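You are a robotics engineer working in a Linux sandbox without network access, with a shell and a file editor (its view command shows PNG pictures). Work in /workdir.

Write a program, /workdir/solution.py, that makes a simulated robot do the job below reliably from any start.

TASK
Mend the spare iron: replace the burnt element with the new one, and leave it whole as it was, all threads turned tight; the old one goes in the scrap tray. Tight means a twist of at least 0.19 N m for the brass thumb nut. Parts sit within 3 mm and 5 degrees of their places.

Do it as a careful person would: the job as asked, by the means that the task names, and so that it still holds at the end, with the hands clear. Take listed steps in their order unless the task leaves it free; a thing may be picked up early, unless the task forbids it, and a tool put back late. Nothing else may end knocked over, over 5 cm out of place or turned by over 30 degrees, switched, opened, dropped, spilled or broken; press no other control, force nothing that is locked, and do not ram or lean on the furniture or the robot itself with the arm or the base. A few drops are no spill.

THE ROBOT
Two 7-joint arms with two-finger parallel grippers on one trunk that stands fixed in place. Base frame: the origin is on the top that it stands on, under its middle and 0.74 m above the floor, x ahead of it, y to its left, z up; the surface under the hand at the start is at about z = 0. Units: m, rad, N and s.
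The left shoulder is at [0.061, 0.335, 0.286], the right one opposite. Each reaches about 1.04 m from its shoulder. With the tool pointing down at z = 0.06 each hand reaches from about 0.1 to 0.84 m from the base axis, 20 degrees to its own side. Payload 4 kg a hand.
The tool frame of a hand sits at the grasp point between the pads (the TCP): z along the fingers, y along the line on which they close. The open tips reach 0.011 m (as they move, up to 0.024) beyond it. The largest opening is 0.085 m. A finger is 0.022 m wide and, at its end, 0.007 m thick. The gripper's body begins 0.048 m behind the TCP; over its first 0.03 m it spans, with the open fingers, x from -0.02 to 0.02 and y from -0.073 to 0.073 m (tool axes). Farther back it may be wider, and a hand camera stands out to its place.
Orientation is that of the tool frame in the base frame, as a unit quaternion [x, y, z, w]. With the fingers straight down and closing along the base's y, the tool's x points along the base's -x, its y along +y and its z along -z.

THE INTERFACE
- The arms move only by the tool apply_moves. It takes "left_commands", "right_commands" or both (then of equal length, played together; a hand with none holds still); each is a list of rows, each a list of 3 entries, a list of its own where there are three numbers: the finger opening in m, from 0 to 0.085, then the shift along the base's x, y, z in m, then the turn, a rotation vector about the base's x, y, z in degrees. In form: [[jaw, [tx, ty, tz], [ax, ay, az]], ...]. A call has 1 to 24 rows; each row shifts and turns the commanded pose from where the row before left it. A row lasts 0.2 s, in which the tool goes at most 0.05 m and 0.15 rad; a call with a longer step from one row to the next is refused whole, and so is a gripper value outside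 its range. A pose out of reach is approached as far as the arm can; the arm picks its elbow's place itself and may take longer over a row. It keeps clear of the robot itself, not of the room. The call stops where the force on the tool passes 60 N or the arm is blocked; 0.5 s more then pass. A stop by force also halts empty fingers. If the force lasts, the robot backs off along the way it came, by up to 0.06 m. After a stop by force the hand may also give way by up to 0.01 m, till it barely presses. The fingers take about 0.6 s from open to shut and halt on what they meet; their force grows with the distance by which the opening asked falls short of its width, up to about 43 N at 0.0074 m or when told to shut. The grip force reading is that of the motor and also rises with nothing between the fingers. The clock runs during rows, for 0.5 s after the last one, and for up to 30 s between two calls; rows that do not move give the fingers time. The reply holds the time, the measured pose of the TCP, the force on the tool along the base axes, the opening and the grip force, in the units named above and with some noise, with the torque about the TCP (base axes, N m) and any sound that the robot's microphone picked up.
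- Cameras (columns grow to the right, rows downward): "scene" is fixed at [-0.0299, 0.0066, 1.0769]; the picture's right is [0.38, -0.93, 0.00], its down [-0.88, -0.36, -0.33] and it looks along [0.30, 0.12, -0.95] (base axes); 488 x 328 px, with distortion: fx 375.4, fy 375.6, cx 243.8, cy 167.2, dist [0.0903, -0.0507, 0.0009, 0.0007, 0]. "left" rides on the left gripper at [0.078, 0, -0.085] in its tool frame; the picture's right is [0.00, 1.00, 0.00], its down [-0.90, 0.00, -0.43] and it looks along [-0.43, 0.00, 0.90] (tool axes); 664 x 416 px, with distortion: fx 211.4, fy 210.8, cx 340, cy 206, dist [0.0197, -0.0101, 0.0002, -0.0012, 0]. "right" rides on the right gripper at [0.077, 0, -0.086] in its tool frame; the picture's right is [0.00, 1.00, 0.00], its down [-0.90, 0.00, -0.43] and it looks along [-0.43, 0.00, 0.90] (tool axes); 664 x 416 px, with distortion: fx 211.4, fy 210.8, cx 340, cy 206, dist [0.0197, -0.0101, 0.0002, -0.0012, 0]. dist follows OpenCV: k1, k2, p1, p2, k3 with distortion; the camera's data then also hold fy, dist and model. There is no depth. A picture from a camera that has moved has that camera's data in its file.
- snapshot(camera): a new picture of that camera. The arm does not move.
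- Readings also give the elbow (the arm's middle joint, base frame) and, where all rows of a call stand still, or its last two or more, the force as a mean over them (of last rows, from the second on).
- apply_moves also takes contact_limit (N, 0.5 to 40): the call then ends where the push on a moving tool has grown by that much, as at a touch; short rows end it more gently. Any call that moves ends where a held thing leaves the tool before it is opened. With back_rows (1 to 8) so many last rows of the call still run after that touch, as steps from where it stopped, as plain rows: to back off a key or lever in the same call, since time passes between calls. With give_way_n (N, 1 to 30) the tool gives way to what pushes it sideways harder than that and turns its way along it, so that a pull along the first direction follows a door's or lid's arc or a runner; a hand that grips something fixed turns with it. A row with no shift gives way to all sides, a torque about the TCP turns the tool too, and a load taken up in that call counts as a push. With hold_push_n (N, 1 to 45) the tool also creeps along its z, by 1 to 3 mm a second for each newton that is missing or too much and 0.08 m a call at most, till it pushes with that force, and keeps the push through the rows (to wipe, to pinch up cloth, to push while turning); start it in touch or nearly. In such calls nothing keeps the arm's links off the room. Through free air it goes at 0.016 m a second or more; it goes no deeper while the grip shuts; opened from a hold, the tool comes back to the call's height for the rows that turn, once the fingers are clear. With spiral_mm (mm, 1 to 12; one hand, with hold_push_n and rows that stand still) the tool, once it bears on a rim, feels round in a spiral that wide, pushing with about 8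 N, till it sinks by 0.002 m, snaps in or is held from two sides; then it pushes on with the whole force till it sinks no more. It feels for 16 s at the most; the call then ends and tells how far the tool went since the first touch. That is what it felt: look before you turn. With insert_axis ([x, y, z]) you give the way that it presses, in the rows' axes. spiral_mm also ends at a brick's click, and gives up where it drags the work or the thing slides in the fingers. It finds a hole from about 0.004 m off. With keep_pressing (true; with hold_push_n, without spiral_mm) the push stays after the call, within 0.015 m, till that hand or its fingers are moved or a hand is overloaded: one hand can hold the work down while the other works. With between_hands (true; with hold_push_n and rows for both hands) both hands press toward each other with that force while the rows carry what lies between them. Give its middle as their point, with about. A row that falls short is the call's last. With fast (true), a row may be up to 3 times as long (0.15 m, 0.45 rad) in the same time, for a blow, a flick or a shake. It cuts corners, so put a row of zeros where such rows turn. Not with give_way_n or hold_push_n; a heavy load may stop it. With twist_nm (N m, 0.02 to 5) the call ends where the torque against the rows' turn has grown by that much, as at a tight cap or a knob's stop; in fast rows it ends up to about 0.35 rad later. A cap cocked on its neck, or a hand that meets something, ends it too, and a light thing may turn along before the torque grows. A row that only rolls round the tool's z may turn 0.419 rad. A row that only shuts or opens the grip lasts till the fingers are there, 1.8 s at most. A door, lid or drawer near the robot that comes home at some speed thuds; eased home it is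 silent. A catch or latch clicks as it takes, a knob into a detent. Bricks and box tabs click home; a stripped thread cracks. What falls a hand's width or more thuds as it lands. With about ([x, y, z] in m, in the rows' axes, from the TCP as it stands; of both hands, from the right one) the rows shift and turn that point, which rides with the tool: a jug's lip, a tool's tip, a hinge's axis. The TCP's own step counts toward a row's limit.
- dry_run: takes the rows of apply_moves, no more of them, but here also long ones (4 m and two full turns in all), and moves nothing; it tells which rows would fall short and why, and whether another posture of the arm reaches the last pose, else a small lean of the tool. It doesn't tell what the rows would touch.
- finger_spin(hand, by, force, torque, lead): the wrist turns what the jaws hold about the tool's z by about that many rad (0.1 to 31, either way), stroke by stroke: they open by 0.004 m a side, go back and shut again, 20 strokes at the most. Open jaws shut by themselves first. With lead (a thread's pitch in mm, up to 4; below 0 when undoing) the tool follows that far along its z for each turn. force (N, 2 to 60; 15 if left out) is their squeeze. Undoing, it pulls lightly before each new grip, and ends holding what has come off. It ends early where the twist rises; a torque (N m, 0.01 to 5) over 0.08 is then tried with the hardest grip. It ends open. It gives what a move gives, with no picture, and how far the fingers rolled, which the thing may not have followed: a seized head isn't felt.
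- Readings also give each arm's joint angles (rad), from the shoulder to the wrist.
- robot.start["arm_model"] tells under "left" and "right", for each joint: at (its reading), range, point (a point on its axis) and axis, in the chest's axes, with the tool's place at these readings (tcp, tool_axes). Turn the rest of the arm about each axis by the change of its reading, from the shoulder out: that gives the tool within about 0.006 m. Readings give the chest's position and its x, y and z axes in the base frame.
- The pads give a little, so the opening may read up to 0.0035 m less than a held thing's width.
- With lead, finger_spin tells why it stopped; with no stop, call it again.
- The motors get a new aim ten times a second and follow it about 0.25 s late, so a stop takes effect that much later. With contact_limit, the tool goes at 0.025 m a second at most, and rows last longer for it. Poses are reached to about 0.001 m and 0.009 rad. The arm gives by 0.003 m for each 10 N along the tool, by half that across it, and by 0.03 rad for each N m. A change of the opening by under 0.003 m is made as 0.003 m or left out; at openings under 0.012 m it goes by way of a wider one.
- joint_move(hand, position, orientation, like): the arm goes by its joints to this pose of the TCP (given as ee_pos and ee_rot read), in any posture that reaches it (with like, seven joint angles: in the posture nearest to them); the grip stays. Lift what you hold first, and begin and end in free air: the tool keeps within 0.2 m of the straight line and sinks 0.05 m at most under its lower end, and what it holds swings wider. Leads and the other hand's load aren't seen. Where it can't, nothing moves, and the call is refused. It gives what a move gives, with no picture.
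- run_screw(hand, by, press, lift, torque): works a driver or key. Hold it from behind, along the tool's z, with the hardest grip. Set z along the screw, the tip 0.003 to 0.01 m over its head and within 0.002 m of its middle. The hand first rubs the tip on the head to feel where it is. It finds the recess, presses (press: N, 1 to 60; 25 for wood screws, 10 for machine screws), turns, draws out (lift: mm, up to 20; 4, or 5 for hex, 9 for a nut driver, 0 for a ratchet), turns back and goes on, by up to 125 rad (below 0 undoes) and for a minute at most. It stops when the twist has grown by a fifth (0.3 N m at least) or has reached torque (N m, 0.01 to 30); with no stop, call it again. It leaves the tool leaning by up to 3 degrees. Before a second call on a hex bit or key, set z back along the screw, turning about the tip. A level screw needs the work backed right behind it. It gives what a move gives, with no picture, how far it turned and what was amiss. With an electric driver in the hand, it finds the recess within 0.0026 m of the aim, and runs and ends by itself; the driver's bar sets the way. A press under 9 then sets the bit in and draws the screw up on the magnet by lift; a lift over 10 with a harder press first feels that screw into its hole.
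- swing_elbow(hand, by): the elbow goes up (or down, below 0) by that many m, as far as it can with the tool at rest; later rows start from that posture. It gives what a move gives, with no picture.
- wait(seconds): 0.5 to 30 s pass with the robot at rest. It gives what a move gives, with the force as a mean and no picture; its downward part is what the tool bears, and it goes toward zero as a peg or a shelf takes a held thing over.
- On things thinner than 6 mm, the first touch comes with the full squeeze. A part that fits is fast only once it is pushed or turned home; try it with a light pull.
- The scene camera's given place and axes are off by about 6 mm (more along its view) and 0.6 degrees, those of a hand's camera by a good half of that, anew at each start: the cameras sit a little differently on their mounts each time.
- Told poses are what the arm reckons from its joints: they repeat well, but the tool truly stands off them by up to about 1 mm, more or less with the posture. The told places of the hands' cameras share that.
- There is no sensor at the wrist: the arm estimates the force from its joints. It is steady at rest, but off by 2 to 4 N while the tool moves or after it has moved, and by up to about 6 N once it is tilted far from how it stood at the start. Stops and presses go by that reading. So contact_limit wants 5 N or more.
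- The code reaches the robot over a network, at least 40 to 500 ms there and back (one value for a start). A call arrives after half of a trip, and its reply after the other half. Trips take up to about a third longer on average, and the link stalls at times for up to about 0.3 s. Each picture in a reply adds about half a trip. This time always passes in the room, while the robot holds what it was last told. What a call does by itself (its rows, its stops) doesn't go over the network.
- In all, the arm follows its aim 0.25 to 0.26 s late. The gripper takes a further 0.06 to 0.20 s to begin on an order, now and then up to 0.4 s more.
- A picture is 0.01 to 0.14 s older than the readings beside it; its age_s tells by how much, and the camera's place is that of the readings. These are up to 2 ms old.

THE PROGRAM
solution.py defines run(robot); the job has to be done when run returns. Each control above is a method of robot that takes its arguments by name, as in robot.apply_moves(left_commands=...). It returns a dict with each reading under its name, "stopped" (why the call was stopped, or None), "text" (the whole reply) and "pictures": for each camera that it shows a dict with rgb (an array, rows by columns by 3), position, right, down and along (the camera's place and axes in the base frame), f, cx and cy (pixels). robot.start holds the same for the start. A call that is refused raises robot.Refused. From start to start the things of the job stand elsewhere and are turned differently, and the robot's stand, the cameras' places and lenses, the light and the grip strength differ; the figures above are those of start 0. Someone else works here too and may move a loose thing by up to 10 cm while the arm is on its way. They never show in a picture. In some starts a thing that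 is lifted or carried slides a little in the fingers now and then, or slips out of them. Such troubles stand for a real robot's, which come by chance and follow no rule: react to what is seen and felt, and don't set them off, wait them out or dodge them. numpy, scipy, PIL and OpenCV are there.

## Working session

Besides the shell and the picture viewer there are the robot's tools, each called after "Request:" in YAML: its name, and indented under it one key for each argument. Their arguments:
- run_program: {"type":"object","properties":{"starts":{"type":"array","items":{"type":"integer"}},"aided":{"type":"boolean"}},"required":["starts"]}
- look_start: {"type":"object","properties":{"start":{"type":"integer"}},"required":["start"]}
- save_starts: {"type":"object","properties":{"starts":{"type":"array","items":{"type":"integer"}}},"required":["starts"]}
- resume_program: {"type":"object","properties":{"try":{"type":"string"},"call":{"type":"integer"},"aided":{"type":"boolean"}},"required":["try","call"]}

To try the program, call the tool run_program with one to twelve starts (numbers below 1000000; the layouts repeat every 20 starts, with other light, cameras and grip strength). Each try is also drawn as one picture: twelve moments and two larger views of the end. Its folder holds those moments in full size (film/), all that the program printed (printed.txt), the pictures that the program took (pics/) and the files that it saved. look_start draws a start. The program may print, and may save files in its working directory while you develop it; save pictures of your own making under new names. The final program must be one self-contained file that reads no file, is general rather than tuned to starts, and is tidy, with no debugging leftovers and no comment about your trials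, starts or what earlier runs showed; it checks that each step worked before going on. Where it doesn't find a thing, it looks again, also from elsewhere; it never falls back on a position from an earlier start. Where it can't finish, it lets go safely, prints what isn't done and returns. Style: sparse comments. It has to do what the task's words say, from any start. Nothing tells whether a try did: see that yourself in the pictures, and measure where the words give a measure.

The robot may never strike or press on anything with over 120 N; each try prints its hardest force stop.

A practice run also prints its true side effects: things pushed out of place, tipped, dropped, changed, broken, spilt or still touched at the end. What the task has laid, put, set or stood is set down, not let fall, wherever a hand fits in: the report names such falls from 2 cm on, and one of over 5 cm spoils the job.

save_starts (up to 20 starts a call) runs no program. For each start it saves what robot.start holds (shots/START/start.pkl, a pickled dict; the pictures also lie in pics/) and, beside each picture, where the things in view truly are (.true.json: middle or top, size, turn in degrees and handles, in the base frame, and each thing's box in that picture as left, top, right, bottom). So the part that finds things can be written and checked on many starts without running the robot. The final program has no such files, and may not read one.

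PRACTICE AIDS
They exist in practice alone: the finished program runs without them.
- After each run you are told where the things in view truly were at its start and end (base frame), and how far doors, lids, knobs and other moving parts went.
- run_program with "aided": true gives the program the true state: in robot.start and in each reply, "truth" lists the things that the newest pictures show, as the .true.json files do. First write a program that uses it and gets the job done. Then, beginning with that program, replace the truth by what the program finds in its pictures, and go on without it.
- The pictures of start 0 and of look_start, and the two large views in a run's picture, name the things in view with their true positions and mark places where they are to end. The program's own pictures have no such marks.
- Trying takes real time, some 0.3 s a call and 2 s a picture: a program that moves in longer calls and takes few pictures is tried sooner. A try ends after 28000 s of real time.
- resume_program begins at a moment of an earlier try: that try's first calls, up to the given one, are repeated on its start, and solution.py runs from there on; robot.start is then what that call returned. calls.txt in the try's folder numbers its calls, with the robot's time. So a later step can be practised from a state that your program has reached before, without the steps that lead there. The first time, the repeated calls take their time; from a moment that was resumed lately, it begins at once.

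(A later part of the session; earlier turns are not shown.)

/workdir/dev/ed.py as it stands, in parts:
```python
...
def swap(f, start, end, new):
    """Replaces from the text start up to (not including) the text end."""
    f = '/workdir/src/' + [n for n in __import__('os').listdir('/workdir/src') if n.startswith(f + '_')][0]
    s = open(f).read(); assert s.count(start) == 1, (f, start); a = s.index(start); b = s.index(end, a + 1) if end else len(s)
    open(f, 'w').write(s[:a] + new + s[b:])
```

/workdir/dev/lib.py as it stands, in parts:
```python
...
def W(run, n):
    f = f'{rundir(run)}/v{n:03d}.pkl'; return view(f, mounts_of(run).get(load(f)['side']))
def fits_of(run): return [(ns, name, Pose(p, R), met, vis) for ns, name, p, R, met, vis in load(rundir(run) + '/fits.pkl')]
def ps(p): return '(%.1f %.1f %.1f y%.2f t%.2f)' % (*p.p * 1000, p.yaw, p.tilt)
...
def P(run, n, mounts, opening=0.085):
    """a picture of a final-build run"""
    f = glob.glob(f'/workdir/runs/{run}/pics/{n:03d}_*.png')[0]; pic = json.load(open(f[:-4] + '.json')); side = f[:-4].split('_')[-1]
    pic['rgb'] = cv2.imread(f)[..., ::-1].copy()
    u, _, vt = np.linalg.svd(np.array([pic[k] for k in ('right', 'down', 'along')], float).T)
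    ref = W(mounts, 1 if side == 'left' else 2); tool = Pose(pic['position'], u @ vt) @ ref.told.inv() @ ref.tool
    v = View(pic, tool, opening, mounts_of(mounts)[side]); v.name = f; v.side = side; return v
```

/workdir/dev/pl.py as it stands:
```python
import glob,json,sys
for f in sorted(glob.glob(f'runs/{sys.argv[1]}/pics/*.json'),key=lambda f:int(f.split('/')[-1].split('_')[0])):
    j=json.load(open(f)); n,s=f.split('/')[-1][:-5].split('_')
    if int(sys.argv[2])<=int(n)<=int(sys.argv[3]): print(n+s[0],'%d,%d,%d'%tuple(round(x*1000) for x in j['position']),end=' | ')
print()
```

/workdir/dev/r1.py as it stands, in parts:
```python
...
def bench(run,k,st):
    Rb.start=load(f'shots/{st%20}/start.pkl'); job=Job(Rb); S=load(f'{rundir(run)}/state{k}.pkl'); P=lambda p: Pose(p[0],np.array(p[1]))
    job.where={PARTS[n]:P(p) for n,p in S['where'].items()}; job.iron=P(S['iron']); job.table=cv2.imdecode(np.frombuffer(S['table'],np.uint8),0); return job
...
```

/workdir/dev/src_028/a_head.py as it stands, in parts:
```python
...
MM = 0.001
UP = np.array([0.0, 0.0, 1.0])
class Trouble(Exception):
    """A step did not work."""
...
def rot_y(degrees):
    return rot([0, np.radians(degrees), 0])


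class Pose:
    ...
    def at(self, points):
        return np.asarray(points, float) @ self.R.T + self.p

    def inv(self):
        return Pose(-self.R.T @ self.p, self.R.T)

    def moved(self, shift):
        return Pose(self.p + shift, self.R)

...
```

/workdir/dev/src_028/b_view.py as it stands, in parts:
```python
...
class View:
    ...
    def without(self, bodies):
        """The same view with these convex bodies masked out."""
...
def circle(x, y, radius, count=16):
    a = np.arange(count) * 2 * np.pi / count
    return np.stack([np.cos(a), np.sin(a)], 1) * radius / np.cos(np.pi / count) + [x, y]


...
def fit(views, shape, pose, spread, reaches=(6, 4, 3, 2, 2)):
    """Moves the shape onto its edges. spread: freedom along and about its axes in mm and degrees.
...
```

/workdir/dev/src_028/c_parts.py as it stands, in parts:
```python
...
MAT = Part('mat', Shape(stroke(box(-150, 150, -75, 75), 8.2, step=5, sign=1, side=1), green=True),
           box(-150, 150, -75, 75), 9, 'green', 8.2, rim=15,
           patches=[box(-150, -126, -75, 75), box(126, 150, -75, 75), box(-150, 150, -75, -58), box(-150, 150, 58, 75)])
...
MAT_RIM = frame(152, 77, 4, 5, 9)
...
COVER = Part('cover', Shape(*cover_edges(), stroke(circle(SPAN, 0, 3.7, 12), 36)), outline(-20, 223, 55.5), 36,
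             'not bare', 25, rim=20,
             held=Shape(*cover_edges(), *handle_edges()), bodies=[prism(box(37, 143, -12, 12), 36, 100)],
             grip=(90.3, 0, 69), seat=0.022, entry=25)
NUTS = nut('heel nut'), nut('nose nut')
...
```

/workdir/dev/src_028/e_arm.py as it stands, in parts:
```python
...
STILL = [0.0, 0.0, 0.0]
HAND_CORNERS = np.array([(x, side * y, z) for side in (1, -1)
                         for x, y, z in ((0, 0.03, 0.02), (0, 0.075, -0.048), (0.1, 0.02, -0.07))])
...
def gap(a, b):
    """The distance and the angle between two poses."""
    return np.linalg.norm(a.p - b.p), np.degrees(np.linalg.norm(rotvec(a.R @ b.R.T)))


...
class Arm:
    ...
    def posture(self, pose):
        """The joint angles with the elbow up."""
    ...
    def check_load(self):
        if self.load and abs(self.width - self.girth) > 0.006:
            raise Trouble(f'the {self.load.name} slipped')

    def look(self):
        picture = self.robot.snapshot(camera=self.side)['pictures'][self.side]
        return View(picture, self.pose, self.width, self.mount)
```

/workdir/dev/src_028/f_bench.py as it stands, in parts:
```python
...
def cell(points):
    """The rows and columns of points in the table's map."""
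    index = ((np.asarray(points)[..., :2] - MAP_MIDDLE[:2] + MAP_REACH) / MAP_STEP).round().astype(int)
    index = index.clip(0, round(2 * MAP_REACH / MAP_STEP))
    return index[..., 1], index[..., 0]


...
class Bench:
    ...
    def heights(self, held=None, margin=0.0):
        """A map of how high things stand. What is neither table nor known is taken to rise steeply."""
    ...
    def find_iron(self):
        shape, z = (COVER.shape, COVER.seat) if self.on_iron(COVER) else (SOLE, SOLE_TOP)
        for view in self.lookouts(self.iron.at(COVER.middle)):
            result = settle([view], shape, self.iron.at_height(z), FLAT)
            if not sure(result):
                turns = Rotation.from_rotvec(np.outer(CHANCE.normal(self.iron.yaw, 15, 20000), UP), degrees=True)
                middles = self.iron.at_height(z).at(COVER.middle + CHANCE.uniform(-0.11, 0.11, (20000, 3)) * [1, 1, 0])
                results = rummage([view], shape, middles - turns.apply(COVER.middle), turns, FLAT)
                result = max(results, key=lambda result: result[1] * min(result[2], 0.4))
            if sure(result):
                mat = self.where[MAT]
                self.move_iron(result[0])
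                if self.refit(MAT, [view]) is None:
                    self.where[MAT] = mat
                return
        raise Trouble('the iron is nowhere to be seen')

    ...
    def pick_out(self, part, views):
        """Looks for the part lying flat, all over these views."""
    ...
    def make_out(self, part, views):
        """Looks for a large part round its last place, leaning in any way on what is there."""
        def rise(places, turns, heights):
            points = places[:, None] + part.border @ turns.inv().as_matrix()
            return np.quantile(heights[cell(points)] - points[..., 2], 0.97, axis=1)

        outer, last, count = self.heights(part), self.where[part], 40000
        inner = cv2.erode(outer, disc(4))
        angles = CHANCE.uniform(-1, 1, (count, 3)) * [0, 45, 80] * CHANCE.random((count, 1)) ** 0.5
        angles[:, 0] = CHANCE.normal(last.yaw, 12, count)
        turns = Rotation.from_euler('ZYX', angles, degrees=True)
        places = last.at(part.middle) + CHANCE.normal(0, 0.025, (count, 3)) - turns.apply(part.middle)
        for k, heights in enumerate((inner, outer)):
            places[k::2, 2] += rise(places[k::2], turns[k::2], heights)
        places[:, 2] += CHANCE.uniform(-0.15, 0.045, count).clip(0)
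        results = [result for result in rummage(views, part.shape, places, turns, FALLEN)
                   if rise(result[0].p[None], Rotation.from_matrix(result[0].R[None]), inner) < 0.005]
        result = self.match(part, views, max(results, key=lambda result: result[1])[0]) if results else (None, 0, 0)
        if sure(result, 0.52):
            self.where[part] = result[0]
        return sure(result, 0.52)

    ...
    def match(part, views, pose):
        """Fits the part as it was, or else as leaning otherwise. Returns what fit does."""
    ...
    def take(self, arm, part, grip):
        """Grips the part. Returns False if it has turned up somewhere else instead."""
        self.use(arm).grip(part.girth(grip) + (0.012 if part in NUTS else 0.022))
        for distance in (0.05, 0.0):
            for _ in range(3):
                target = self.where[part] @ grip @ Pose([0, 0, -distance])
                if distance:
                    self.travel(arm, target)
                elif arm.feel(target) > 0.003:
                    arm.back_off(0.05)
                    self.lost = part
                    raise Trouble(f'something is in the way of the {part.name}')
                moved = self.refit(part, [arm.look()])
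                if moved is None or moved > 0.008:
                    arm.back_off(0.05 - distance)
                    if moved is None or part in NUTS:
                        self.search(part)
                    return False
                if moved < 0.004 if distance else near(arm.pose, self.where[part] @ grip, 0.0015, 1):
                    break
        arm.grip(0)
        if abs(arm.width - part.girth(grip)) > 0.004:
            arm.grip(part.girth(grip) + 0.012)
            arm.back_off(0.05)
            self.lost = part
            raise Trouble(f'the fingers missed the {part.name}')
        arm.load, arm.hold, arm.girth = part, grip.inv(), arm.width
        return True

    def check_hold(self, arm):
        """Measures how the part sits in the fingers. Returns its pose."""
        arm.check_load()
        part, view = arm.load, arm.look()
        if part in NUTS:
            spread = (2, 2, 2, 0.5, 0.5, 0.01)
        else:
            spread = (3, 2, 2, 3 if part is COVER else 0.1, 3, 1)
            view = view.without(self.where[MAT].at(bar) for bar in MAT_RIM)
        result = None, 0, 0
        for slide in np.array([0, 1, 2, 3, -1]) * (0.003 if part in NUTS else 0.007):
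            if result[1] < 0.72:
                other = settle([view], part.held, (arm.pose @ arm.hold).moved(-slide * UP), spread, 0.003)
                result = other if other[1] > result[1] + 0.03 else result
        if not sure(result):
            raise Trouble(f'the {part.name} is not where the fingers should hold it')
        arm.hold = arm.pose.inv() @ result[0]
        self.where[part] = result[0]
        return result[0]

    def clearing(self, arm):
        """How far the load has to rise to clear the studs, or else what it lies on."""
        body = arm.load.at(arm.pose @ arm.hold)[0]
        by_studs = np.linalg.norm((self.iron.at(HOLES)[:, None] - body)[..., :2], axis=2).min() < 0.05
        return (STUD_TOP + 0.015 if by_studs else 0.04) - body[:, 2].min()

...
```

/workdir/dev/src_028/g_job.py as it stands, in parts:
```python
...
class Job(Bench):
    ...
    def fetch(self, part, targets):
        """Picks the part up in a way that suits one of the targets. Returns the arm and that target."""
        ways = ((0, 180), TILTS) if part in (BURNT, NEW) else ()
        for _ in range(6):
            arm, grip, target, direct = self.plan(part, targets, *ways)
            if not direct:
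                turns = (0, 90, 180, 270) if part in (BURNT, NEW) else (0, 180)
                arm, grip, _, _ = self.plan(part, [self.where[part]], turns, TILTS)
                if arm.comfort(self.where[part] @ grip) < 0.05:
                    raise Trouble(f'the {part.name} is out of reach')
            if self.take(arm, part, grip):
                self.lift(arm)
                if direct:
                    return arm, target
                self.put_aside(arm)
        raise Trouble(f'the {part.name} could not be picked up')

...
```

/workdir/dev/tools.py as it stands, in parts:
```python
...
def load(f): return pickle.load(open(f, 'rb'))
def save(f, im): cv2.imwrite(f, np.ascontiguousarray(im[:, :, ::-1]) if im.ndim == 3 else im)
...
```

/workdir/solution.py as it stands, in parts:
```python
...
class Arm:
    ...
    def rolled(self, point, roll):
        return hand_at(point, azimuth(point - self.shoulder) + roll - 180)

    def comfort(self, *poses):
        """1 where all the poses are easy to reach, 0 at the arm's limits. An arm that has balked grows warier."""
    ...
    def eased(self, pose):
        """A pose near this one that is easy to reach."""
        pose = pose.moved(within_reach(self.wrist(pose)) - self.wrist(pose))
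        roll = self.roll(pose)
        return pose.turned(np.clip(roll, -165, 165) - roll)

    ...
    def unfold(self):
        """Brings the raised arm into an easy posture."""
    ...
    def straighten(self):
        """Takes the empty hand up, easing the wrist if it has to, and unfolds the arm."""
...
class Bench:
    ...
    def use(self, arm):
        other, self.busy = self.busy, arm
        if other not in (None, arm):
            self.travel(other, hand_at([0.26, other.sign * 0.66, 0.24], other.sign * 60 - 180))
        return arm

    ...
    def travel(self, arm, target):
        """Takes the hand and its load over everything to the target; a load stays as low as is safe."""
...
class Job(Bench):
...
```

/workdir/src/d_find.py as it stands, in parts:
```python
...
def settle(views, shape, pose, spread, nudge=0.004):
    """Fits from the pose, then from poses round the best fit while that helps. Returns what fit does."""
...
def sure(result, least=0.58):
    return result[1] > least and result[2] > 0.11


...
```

```bash
cd /workdir/dev && cat > h3v.py <<'E'
def make2(reaches,enough,base,margin,slides,pitches,tight=(3,2,2)):
    def new(view,part,pose):
        spread = (3, 2, 2, 3 if part is COVER else 0.1, 3, 1); S=part.held
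        best = fit([view], S, pose, spread, tight)
        for slide in slides:
            for pitch in pitches:
                if best[1] < enough:
                    start=(pose@Pose(part.grip,rot_y(pitch))@Pose(-part.grip)).moved(-slide*MM*UP)
                    other = fit([view], S, start, spread, reaches)
                    if (other[1]-base)*other[2] > (best[1]-base)*best[2] + margin: best=other
        return best
    return new
METHODS=dict(
 c=make2((4,3,2,2),0.8,0.35,0.015,(0,4,8,12,16,20,-5),(0,-2,2,-4,4)),
 d=make2((4,3,2,2),0.85,0.35,0.015,(0,4,8,12,16,20,-5),(0,-2,2,-4,4)),
 e=make2((4,3,2,2),0.85,0.45,0.015,(0,4,8,12,16,20,-5),(0,-2,2,-4,4),(4,3,2,2)))
E
export OMP_NUM_THREADS=1 OPENBLAS_NUM_THREADS=1; time python h3.py "02[345679]"
```

```text
new element    c      n 342 med [-0.4  0.2  0.5] mad [0.69 0.58 0.69] met 0.90 unsure 0 bad 10 t 0.03 023_7:76 023_7:77 025_18:60 025_4:60 025_5:68 027_34:113 027_34:114 027_34:115 027_34:116 | U 
new element    d      n 342 med [-0.4  0.2  0.5] mad [0.69 0.58 0.67] met 0.90 unsure 0 bad 10 t 0.05 023_7:76 023_7:77 025_18:60 025_4:60 025_5:68 027_34:113 027_34:114 027_34:115 027_34:116 | U 
new element    e      n 342 med [-0.4  0.2  0.5] mad [0.69 0.58 0.68] met 0.90 unsure 0 bad 9 t 0.04 023_7:76 023_7:77 025_18:60 025_4:60 025_4:61 025_5:68 027_34:113 027_34:114 027_34:117 | U 
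pressure plate c      n 427 med [0.2 0.2 0.3] mad [0.71 0.64 0.43] met 0.84 unsure 1 bad 0 t 0.06  | U 023_9:65
pressure plate d      n 427 med [0.2 0.2 0.3] mad [0.71 0.64 0.43] met 0.84 unsure 1 bad 0 t 0.13  | U 023_9:65
pressure plate e      n 427 med [0.2 0.2 0.3] mad [0.71 0.64 0.43] met 0.84 unsure 1 bad 0 t 0.13  | U 023_9:65
cover          c      n 393 med [ 0.3  0.2 -0.9] mad [0.73 0.61 0.47] met 0.89 unsure 0 bad 0 t 0.01  | U 
cover          d      n 393 med [ 0.3  0.2 -0.9] mad [0.73 0.61 0.47] met 0.89 unsure 0 bad 0 t 0.03  | U 
cover          e      n 393 med [ 0.3  0.2 -0.9] mad [0.73 0.61 0.47] met 0.89 unsure 0 bad 0 t 0.04  | U 
burnt element  c      n 100 med [-0.1  0.1  0.7] mad [1.15 1.17 0.67] met 0.85 unsure 3 bad 2 t 0.05 025_3:66 025_3:68 | U 023_0:69 023_0:70 023_0:71
burnt element  d      n 100 med [-0.1  0.1  0.6] mad [1.16 1.18 0.76] met 0.85 unsure 3 bad 3 t 0.08 025_3:66 025_6:51 029_105:53 | U 023_0:69 023_0:70 023_0:71
burnt element  e      n 100 med [-0.1  0.1  0.6] mad [1.17 1.18 0.83] met 0.85 unsure 3 bad 2 t 0.08 025_3:66 025_6:51 | U 023_0:69 023_0:70 023_0:71
real	2m4.976s
user	3m59.167s
sys	0m1.275s
```

```bash
cd /workdir/dev && cat > t1.py <<'E'
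from lib import *
R=load('/workdir/dev/h3.pkl')
for run,a,b in (('023_start7',73,79),('023_start9',62,67),('023_start0',66,72)):
    print(run)
    for n in range(a,b+1):
        r=[x for x in R if x[1]==run and x[3]==n]
        if r:
            t=[t for t in W(run,n).truth if r[0][2].split()[0] in t['name'] and 'foot_top_z' in t]
            print('  ',n,r[0][2],t and t[0]['tilt'],' | '.join('%s %s %.1f m%.2f v%.2f'%(x[0],x[4].round(1),x[5],x[6],x[7]) for x in r if x[0]=='c'), [ '%.2f'%f[3] for f in fits_of(run) if f[0]==[n]])
E
python t1.py; grep -n -B8 -A3 "look 69" ../runs/023_start0/log.txt | cut -c1-180; grep -n -B8 -A3 "look 65" ../runs/023_start9/log.txt | cut -c1-180
```

```text
023_start7
   73 new element 0 c [-0.3  1.   0.5] 0.3 m0.91 v0.40 ['0.85']
   76 new element 3 c [-0.7  0.5  4.7] -2.6 m0.93 v0.32 ['0.72']
   77 new element 2 c [-0.8  0.3  4.6] -1.5 m0.90 v0.30 ['0.68']
   78 new element 2 c [-0.5 -0.4  2.5] -0.7 m0.92 v0.37 ['0.69']
023_start9
   63 pressure plate 0 c [1.3 0.9 0.2] 0.1 m0.86 v0.48 ['0.93']
   64 pressure plate 0 c [ 1.2 -0.   0.7] 0.3 m0.91 v0.60 ['0.98']
   65 pressure plate 9 c [1.2 0.1 5.9] -3.0 m0.56 v0.54 ['0.66']
023_start0
   67 burnt element 0 c [-0.  -0.9  0.6] 0.2 m0.90 v0.57 ['0.77']
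   69 burnt element 3 c [ 26.3 -51.9   9.1] -1.1 m0.25 v0.59 ['0.17']
   70 burnt element 3 c [-15.4  -3.9   1.8] 0.0 m0.43 v0.59 ['0.48']
   71 burnt element 3 c [-14.4  -3.3   0.8] -0.1 m0.44 v0.59 ['0.48']
300- 250  457.8    settle [v67] burnt element (282.4 172.3 82.6 y-89.59 t0.24) d [ 0.1 -0.5  0.3] [-0.01  0.17 -0.09] met 0.77 vis 0.48
301- 250  457.8  route right 0.181 ((0, 0.5), -0.06) of 45 rows 102 maxx 0.337
302- 256  484.1  go (284.1 354.0 84.8 y108.75 t15.17) err (0.1 -0.5 -0.4 a0.2) F [ 0.  0. -1.]
303- 257  484.1  look 68 right (284.2 353.5 84.4 y108.83 t15.11) w 0.0280 F [ 0.4  0.3 -0.6]
304- 257  484.1  settle [v68] scrap tray (260.5 416.8 -0.7 y108.65 t0.01) d [0.3 2.8 0.5] [0.01 0.01 0.  ] met 0.68 vis 0.38
305- 257  484.1  settle [v68] scrap tray (263.3 410.7 -0.3 y108.79 t3.44) d [-6.5  2.1  0.9] [ 3.44 -0.12  0.13] met 0.70 vis 0.39
306- 257  484.1  set_down right (292.1 323.0 4.0 y108.65 t0.00)
307- 258  485.4    go (281.4 353.3 74.8 y108.75 t15.17) err (-0.4 0.3 0.3 a0.1) F [-1. -1.  0.]
308: 259  485.4    look 69 right (281.0 353.6 75.1 y108.81 t15.08) w 0.0280 F [-0.6 -0.6  0.2]
309- 259  485.4    settle [v69] burnt element (291.7 322.7 45.3 y108.62 t0.41) d [-0.4  0.2  1. ] [ 0.    0.32 -0.09] met 0.17 vis 0.54
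310- 259  485.4  TROUBLE the burnt element is not where the fingers should hold it
311- 259  485.4  free_hands 
269- 223  422.6      settle [v64] pressure plate (429.6 -128.2 40.5 y-90.33 t0.18) d [-0.1 -0.4  0.6] [0.01 0.07 0.02] met 0.98 vis 0.68
270- 226  426.2  TROUBLE the left arm falls short of [ 0.429 -0.216  0.048]
271- 226  426.2  free_hands 
272- 227  428.8  free_hands 
273- 228  430.0    put_aside left
274- 228  430.0      free_spot pressure plate left (87.3 -0.2 36.4 y0.16 t0.28) (424.9 -113.6 0.0 y-90.16 t0.00) -> (429.9 -128.6 0.0 y-90.16 t0.00)
275- 228  430.0      set_down left (429.9 -128.6 0.0 y-90.16 t0.00)
276- 229  431.3        go (429.5 -215.9 76.4 y-90.00 t0.28) err (-0.7 -0.8 0.3 a0.5) F [ 1. -1. -4.]
277: 230  431.3        look 65 left (428.8 -216.7 76.7 y-90.16 t0.70) w 0.0129 F [ 0.8 -0.6 -3.8]
278- 230  431.3        settle [v65] pressure plate (429.6 -128.5 54.3 y-90.29 t0.53) d [-1.   0.3 14.4] [ 0.   -0.08  0.03] met 0.66 vis 0.54
279- 231  433.3        go (429.1 -217.0 33.8 y-90.03 t0.21) err (-0.5 0.1 -0.4 a0.3) F [-0. -1. -3.]
280- 232  434.7          !! apply_moves {'contact_limit': 8} stopped in row 3 (left hand): the force on the tool changed by as much as was asked; the commanded pose now lies on the
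```

```bash
cd /workdir && cat dev/ed.py; cat dev/m8.py; cat dev/m6.py; cat dev/r1.py
```

```text
def sub(f, a, b):
    f = '/workdir/src/' + [n for n in __import__('os').listdir('/workdir/src') if n.startswith(f + '_')][0]
    s = open(f).read(); assert s.count(a) == 1, (f, s.count(a), a); open(f, 'w').write(s.replace(a, b))
def swap(f, start, end, new):
    """Replaces from the text start up to (not including) the text end."""
    f = '/workdir/src/' + [n for n in __import__('os').listdir('/workdir/src') if n.startswith(f + '_')][0]
    s = open(f).read(); assert s.count(start) == 1, (f, start); a = s.index(start); b = s.index(end, a + 1) if end else len(s)
    open(f, 'w').write(s[:a] + new + s[b:])
exec(open('/workdir/dev/r1.py').read().split("if __name__")[0])
vs=[P('028_start105',n,'029_start105') for n in (363,365,367)]
for r in range(5):
    job=bench('029_start105',8,5); last=job.where[COVER]; ok=job.make_out(COVER,vs); p=job.where[COVER]
    print(ps(last),ok,ps(p),job.match(COVER,vs,p)[1:])
job=bench('029_start105',8,5); print(job.pick_out(COVER,vs),ps(job.where[COVER]),job.match(COVER,vs,job.where[COVER])[1:])
"""replays make_out: m6.py RUNGLOB [repeats]"""
exec(open('/workdir/dev/r1.py').read().split("if __name__")[0])
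import re,time
from multiprocessing import Pool
cases=[]
for f in sorted(glob.glob(f'runs/{sys.argv[1]}*/log.txt')):
    run=f.split('/')[1]; yaw=None; seen=set()
    for l in open(f):
        if m:=re.search(r'===== (\d+)',l): k=int(m[1]); yaw=None
        if m:=re.search(r'DROP .* y(\S+) t',l): yaw=float(m[1])
        if m:=re.search(r'look_round \[(.*?)\] 0.2',l): pt=np.array(m[1].split(),float)
        if m:=re.search(r'make_out (.*) \[(.*)\] -> (\w+)',l): cases.append((run,k,m[1],[int(x[1:]) for x in m[2].split()],pt,yaw,m[3]))
def one(c):
    run,k,name,ns,pt,yaw,was=c; job=bench(run,k,int(run.split('start')[1])); part=PARTS[name]
    job.where[part]=Pose(pt+[0,0,.08],yaw=job.where[part].yaw if yaw is None else yaw)@Pose(-part.middle); last=job.where[part]
    vs=[W(run,n) for n in ns]; T=[t for v in vs for t in v.truth if name in t['name'] and 'tilt' in t]; out=[]; t0=time.time()
    for r in range(int(sys.argv[2]) if len(sys.argv)>2 else 1):
        job.where[part]=last; ok=job.make_out(part,vs); p=job.where[part]
        out.append('%.2f y%.0f t%.0f'%(job.match(part,vs,p)[1],p.yaw,p.tilt) if ok else 'NO')
    return '%s %s v%d was %s | truth %s | %s %.0fs'%(run[4:],name[:5],ns[0],was,(T[0]['yaw'],T[0]['tilt']) if T else '',' ; '.join(out),time.time()-t0)
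if len(sys.argv)>3: cases=[c for c in cases if re.search(sys.argv[3],'%s v%d'%(c[0],c[3][0]))]
with Pool(2) as p:
    for r in p.imap(one,cases): print(r,flush=True)
exec(open('/workdir/dev/lib.py').read())
class Rb: pass
def bench(run,k,st):
    Rb.start=load(f'shots/{st%20}/start.pkl'); job=Job(Rb); S=load(f'{rundir(run)}/state{k}.pkl'); P=lambda p: Pose(p[0],np.array(p[1]))
    job.where={PARTS[n]:P(p) for n,p in S['where'].items()}; job.iron=P(S['iron']); job.table=cv2.imdecode(np.frombuffer(S['table'],np.uint8),0); return job
if __name__=='__main__':
    job=bench('023_start0',5,0); arm=job.arms[1]; d=load(rundir('023_start0')+'/v067.pkl')
    arm.aim=arm.pose=Pose(d['p'],d['R']); arm.joints=d['q']; arm.load=BURNT; arm.hold=grip_on(BURNT,0,-15).inv(); print(d['q'], load(rundir('023_start0')+'/v068.pkl')['q'])
    target=job.hand_for(arm,Pose([.2949,.3237,.004],yaw=108.65),.05)
    path=arm.route(target,.181,(0,.5),-.06)
    h=job.heights(BURNT); im=np.dstack([(h/0.3*255).clip(0,255).astype(np.uint8)]*3)
    for p in path[::4]:
        q=(p@arm.hold).at(BURNT.footprint); cv2.polylines(im,[np.stack(cell(q)[::-1],1).astype(np.int32)],True,(255,0,0)); print(ps(p), q[40].round(3))
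    save('v/a.png',up(np.ascontiguousarray(im[250:650,150:520][::-1]),2))
```

```bash
cd /workdir && python - <<'E'
import sys; sys.path.insert(0,'dev'); from ed import *
swap('f','    def check_hold(self, arm):','    def clearing(','''    def check_hold(self, arm):
        """Measures how the part sits in the fingers, where it may have slid down or tipped. Returns its pose."""
        def merit(result):
            return (result[1] - 0.35) * result[2]

        arm.check_load()
        part, view, hand = arm.load, arm.look(), arm.pose
        if part in NUTS:
            fits = (settle([view], part.held, (hand @ arm.hold).moved(-slide * MM * UP), (2, 2, 2, 0.5, 0.5, 0.01), 0.003)
                    for slide in (0, 3, 6, 9, -3))
        else:
            view = view.without(self.where[MAT].at(bar) for bar in MAT_RIM)
            spread = (3, 2, 2, 3 if part is COVER else 0.1, 3, 1)
            fits = (fit([view], part.held, (hand @ Pose(STILL, rot_y(tip)) @ arm.hold).moved(-slide * MM * UP), spread, (4, 3, 2, 2))
                    for slide in (0, 4, 8, 12, 16, 20, -5) for tip in (0, -2, 2, -4, 4, -7, 7))
        result = next(fits)
        while result[1] < (0.72 if part in NUTS else 0.8) and (other := next(fits, None)):
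            result = other if merit(other) > merit(result) + 0.015 else result
        if not sure(result):
            raise Trouble(f'the {part.name} is not where the fingers should hold it')
        arm.hold = hand.inv() @ result[0]
        self.where[part] = result[0]
        return result[0]

''')
sub('f','''        result = self.match(part, views, max(results, key=lambda result: result[1])[0]) if results else (None, 0, 0)
''','''        poses = [max(results, key=lambda result: result[1])[0]] if results else []
        poses += [self.where[part]] if self.pick_out(part, views) else []
        result = max((self.match(part, views, pose) for pose in poses), key=lambda result: result[1], default=(None, 0, 0))
''')
sub('f','"""Looks for a large part round its last place, leaning in any way on what is there."""','"""Looks for a large part round its last place, lying flat or leaning in any way on what is there."""')
sub('f','''        if sure(result):
            self.where[nut] = result[0]
        return sure(result)
''','''        found = sure(result) and gap(result[0], self.where[NUTS[nut is NUTS[0]]])[0] > 0.012
        if found:
            self.where[nut] = result[0]
        return found
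''')
sub('g','''                    raise Trouble(f'the {part.name} is out of reach')''','''                    self.lost = part
                    raise Trouble(f'the {part.name} is out of reach')''')
E
cat runs/028_start103/printed.txt; python dev/pl.py 028_start103 840 1100; cd /workdir; python dev/m8.py
```

```text
Trying to take the nose nut off: the nose nut slipped.
Trying to screw the nose nut on tight: something is in the way of the nose nut.
Trying to screw the nose nut on tight: the nose nut slipped.
Trying to screw the nose nut on tight: the right arm was stopped: it fell short.
Trying to screw the nose nut on tight: the right arm was stopped: it fell short.
Trying to screw the nose nut on tight: the right arm was stopped: it fell short.
Trying to screw the nose nut on tight: the right arm was stopped: it fell short.
Trying to screw the nose nut on tight: the right arm was stopped: it fell short.
Not done: screw the nose nut on tight
844r 249,117,172 | 847r 209,240,187 | 851r 113,152,171 | 858l 358,296,171 | 861l 459,379,171 | 864l 342,435,171 | 866l 427,205,287 | 870l 203,73,234 | 874l 327,39,234 | 877l 304,167,234 | 882r 302,265,171 | 885r 264,390,171 | 890r 166,304,291 | 895r 344,118,234 | 898r 326,247,223 | 902r 218,176,234 | 905r 207,-22,256 | 909r 318,239,222 | 911r 319,239,172 | 916r 319,236,186 | 924r 332,94,286 | 927r 313,222,286 | 936r 332,95,286 | 940r 315,222,287 | 949r 333,94,286 | 954r 314,223,286 | 963r 332,94,286 | 967r 315,222,286 | 976r 332,94,287 | 980r 314,222,287 | 
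(444.2 249.3 -0.2 y-90.06 t0.00) True (429.3 169.0 -0.2 y-95.41 t0.00) (np.float32(0.92411464), 0.619644723092999)
(444.2 249.3 -0.2 y-90.06 t0.00) True (429.3 169.0 -0.2 y-95.41 t0.00) (np.float32(0.92411464), 0.619644723092999)
(444.2 249.3 -0.2 y-90.06 t0.00) True (429.3 169.0 -0.2 y-95.41 t0.00) (np.float32(0.92411464), 0.619644723092999)
(444.2 249.3 -0.2 y-90.06 t0.00) True (429.4 169.0 -0.2 y-95.41 t0.00) (np.float32(0.9222973), 0.6185997910135841)
(444.2 249.3 -0.2 y-90.06 t0.00) True (429.3 169.1 -0.2 y-95.42 t0.00) (np.float32(0.9222973), 0.6185997910135841)
True (429.3 169.0 -0.1 y-95.36 t0.00) (np.float32(0.9222973), 0.6185997910135841)
```

```bash
cd /workdir && cat build.py && cat src/*.py > solution.py && cat >> solution.py <<'E'


def run(robot):
    np.set_printoptions(suppress=True, precision=3, linewidth=200)
    job = Job(robot)
    for arm in job.arms:
        arm.unfold()
    job.busy = job.arms[0]
    last = {}
    am = robot.apply_moves
    class R:
        start, Refused = robot.start, robot.Refused
        def __getattr__(self, n):
            def f(**k):
                last['r'] = r = getattr(robot, n)(**k); return r
            return f
    for arm in job.arms: arm.robot = R()
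    for side, point in ((1, (0.258, 0.143, 0)), (1, (0.22, 0.1, 0)), (1, (0.3, 0.2, 0)), (0, (0.258, -0.143, 0))):
        arm = job.use(job.arms[side]); point = np.array(point)
        for roll in (-115, 0, 115):
            hand = arm.eased(arm.rolled(point + 0.2 * UP, roll))
            try:
                job.travel(arm, hand); print('ok', arm.side, hand.p, roll, arm.joints, arm.elbow, 'comfort', arm.comfort(hand), [a.comfort(a.rolled(point + 0.05 * UP, 0)) for a in job.arms])
            except Trouble as t:
                print(t, hand.p, roll, arm.pose.p, arm.roll(arm.pose), arm.joints, [l for l in last['r']['text'].split('\n') if not l.startswith(('left_', 'right_', 'chest'))])
                arm.straighten()
E
```

```text
"""python build.py final | dev [last=N] [tries=N] [resume=RUN:STEP] [drops=nut:0.5,plate:0.3,max:3,tip:1,seed:0] [skip=3,4]"""
import sys, glob, pickle
src = ''.join(open(f).read() for f in sorted(glob.glob('/workdir/src/*.py')))
if sys.argv[1] == 'dev':
    o = dict(a.split('=') for a in sys.argv[2:]); state, first = None, 0
    if 'resume' in o:
        run, first = o['resume'].split(':'); d = glob.glob(f'/workdir/runs/{run}*')[0]
        state = pickle.load(open(f'{d}/state{first}.pkl', 'rb')); print(d, 'call', state['calls'])
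    model = {k: {'point': v['point']} for k, v in pickle.load(open('/workdir/shots/0/start.pkl', 'rb'))['arm_model'].items()}
    src += open('/workdir/dev/tail.py').read() + f"FIRST, LAST, TRIES = {first}, {o.get('last', 10)}, {o.get('tries', 4)}\nSTATE = {state!r}\nARM_MODEL = {model!r}\nDROPS = dict({o.get('drops', '').replace(':', '=')})\nSKIP = [{o.get('skip', '')}]\n"
    if 'extra' in o: src += open(o['extra']).read()
compile(src, 'solution.py', 'exec'); open('/workdir/solution.py', 'w').write(src); print(src.count('\n'), 'lines')
```

Request:
run_program:
  starts: [103]

```text
start 103: the program ran to its end; ended at 102 s after 25 calls; force stops 0; side effects: none; picture: runs/030_start103/film.png
truly, at the start (base frame, m): new element middle [0.276, -0.294, 0.012], turned -106.0 degrees; iron cover middle [0.28, 0.072, 0.072], turned -90.0 degrees; brass thumb nut middle [0.28, 0.173, 0.064], turned -90.0 degrees; brass thumb nut middle [0.28, -0.008, 0.064], turned -90.0 degrees; scrap tray top [0.286, 0.432, 0.004], turned -73.0 degrees; soleplate middle [0.28, 0.072, 0.038], turned -90.0 degrees; rubber service mat middle [0.28, 0.07, 0.005], turned -90.0 degrees; iron leaflet middle [0.618, 0.107, 0.133], turned -91.0 degrees; scrap tray middle [0.286, 0.432, 0.014], turned -73.0 degrees
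truly, at the end (base frame, m): new element middle [0.276, -0.294, 0.012], turned -106.0 degrees; iron cover middle [0.28, 0.072, 0.072], turned -90.0 degrees; brass thumb nut middle [0.28, 0.173, 0.064], turned -90.0 degrees; brass thumb nut middle [0.28, -0.008, 0.064], turned -90.0 degrees; scrap tray top [0.286, 0.432, 0.004], turned -73.0 degrees; striped t-shirt middle [0.218, -0.661, 0.032], its own corners (two of the hem, then the upper outer ends) [[0.139, -0.665, 0.001], [0.211, -0.657, 0.001], [0.268, -0.759, 0.001], [0.164, -0.584, 0.001]], the middle of its top edge [0.302, -0.683, 0.005], 20% lying open; rubber service mat middle [0.28, 0.07, 0.005], turned -90.0 degrees; soleplate middle [0.28, 0.072, 0.038], turned -90.0 degrees; iron leaflet middle [0.618, 0.107, 0.133], turned -91.0 degrees
ok right [0.258 0.143 0.2  ] -115 [ 1.073  0.581 -0.166  1.421  0.103  1.152 -2.091] [ 0.175 -0.131  0.638] comfort 1.0 [np.float64(0.6002953285873112), 1.0]
ok right [0.258 0.143 0.2  ] 0 [ 0.983  0.595 -0.316  1.422  0.19   1.152 -0.154] [ 0.195 -0.138  0.635] comfort 1.0 [np.float64(0.6002953285873112), 1.0]
ok right [0.258 0.143 0.2  ] 115 [ 1.021  0.583 -0.25   1.428  0.15   1.145  1.888] [ 0.185 -0.136  0.638] comfort 1.0 [np.float64(0.6002953285873112), 1.0]
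ok right [0.22 0.1  0.2 ] -115 [ 1.501  0.469  0.426  1.644 -0.216  1.072 -1.803] [ 0.079 -0.138  0.66 ] comfort 1.0 [np.float64(0.7086232238273117), 1.0]
ok right [0.22 0.1  0.2 ] 0 [ 1.176  0.454 -0.052  1.63   0.028  1.058 -0.021] [ 0.136 -0.162  0.664] comfort 1.0 [np.float64(0.7086232238273117), 1.0]
ok right [0.22 0.1  0.2 ] 115 [ 0.85   0.517 -0.548  1.618  0.295  1.087  1.738] [ 0.2   -0.18   0.653] comfort 1.0 [np.float64(0.7086232238273117), 1.0]
ok right [0.3 0.2 0.2] -115 [ 1.372  0.752  0.475  1.145 -0.33   1.316 -1.796] [ 0.123 -0.047  0.591] comfort 1.0 [np.float64(0.6083565810792319), 1.0]
ok right [0.3 0.2 0.2] 0 [ 1.134  0.726 -0.023  1.136  0.019  1.274 -0.012] [ 0.183 -0.079  0.601] comfort 1.0 [np.float64(0.6083565810792319), 1.0]
ok right [0.3 0.2 0.2] 115 [ 0.915  0.78  -0.489  1.121  0.347  1.314  1.787] [ 0.244 -0.101  0.587] comfort 1.0 [np.float64(0.6083565810792319), 1.0]
ok left [ 0.258 -0.143  0.2  ] -115 [ 0.995  0.59  -0.29   1.422  0.171  1.155  1.868] [0.191 0.138 0.636] comfort 1.0 [1.0, np.float64(0.6002953285873112)]
ok left [ 0.258 -0.143  0.2  ] 0 [ 1.286  0.567  0.185  1.438 -0.106  1.143  0.094] [0.129 0.113 0.64 ] comfort 1.0 [1.0, np.float64(0.6002953285873112)]
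ok left [ 0.258 -0.143  0.2  ] 115 [ 1.417  0.588  0.408  1.436 -0.244  1.168 -1.806] [0.102 0.098 0.634] comfort 1.0 [1.0, np.float64(0.6002953285873112)]
```

```bash
cd /workdir && tail -75 runs/028_start103/calls.txt | awk '{printf "%s %s %s | ", $1,$2,$4}'; echo; ls runs/028_start103/film; head -5 runs/028_start103/calls.txt
```

```text
845 1758.9 apply_moves | 846 1759.0 snapshot | 847 1762.4 apply_moves | 848 1762.6 snapshot | 849 1764.3 apply_moves | 850 1765.8 apply_moves | 851 1766.8 apply_moves | 852 1767.1 snapshot | 853 1769.0 apply_moves | 854 1770.1 apply_moves | 855 1771.0 apply_moves | 856 1772.4 apply_moves | 857 1778.0 apply_moves | 858 1778.9 apply_moves | 859 1780.6 swing_elbow | 860 1780.7 snapshot | 861 1786.5 apply_moves | 862 1787.4 apply_moves | 863 1787.5 snapshot | 864 1793.3 apply_moves | 865 1798.8 apply_moves | 866 1801.0 apply_moves | 867 1802.3 apply_moves | 868 1807.3 joint_move | 869 1808.2 apply_moves | 870 1814.0 apply_moves | 871 1815.2 apply_moves | 872 1815.4 snapshot | 873 1821.1 apply_moves | 874 1822.0 apply_moves | 875 1823.6 swing_elbow | 876 1823.8 snapshot | 877 1829.4 apply_moves | 878 1834.9 apply_moves | 879 1837.2 apply_moves | 880 1838.4 apply_moves | 881 1843.6 joint_move | 882 1844.5 apply_moves | 883 1850.8 apply_moves | 884 1852.3 apply_moves | 885 1852.4 snapshot | 886 1858.1 apply_moves | 887 1859.9 apply_moves | 888 1861.5 swing_elbow | 889 1861.7 snapshot | 890 1867.4 apply_moves | 891 1872.9 apply_moves | 892 1875.1 apply_moves | 893 1876.4 apply_moves | 894 1881.6 joint_move | 895 1882.5 apply_moves | 896 1888.8 apply_moves | 897 1890.1 apply_moves | 898 1890.3 snapshot | 899 1896.0 apply_moves | 900 1896.9 apply_moves | 901 1898.5 swing_elbow | 902 1898.7 snapshot | 903 1904.4 apply_moves | 904 1909.8 apply_moves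 | 905 1912.1 apply_moves | 906 1913.5 apply_moves | 907 1919.4 joint_move | 908 1920.3 apply_moves | 909 1926.7 apply_moves | 910 1928.1 apply_moves | 911 1928.3 snapshot | 912 1934.0 apply_moves | 913 1934.8 apply_moves | 914 1936.3 swing_elbow | 915 1936.5 snapshot | 916 1943.0 apply_moves | 917 1948.5 apply_moves | 918 1950.8 apply_moves | 919 1951.6 apply_moves | 
00_0s.png
01_62s.png
02_115s.png
03_175s.png
04_278s.png
05_440s.png
06_679s.png
07_888s.png
08_1101s.png
09_1288s.png
10_1590s.png
11_1952s.png
1 7.9 s joint_move
2 8.0 s snapshot
3 15.5 s joint_move
4 15.7 s snapshot
5 19.6 s apply_moves
```

```bash
cd /workdir && cat > dev/t1.py <<'E'
exec(open('/workdir/dev/r1.py').read().split("if __name__")[0])
for n in (924,927): print(ps(P('028_start103',n,'029_start103').tool))
job=bench('029_start103',10,3); arm=job.arms[1]
v=P('028_start103',927,'029_start103'); arm.aim=arm.pose=v.tool; arm.joints=arm.posture(v.tool)
def glide(path):
    print(len(path)); 
    for p in path[::3]: print(ps(p),'%.0f'%arm.roll(p),'%.2f'%arm.comfort(p))
    raise SystemExit
arm.glide=glide
h=job.heights(None,0.025); im=np.dstack([(h/0.3*255).clip(0,255).astype(np.uint8)]*3)
t=arm.eased(arm.rolled(v.tool.p,115)); pts=t.at(HAND_CORNERS); print(pts, h[cell(pts)])
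for q in pts: cv2.circle(im,[int(c) for c in cell(q)[::-1]],2,(255,0,0))
save('v/a.png',up(np.ascontiguousarray(im[150:650,150:520][::-1]),2))
job.travel(arm,t)
E
python dev/t1.py
```

```text
(282.3 152.3 200.4 y130.33 t179.89)
(281.2 152.6 200.0 y-114.63 t179.94)
[[0.281 0.183 0.18 ]
 [0.281 0.228 0.248]
 [0.181 0.172 0.27 ]
 [0.281 0.123 0.18 ]
 [0.282 0.078 0.248]
 [0.181 0.132 0.27 ]] [0.071 0.009 0.009 0.122 0.122 0.009]
18
(281.2 152.6 200.0 y-114.63 t179.94) 0 1.00
(281.3 152.5 200.0 y-94.34 t179.95) 20 1.00
(281.3 152.5 200.0 y-74.05 t179.96) 41 1.00
(281.4 152.6 200.0 y-53.75 t179.97) 61 1.00
(281.3 152.6 200.0 y-33.46 t179.98) 81 1.00
(281.3 152.6 200.0 y-13.16 t179.99) 101 1.00
```

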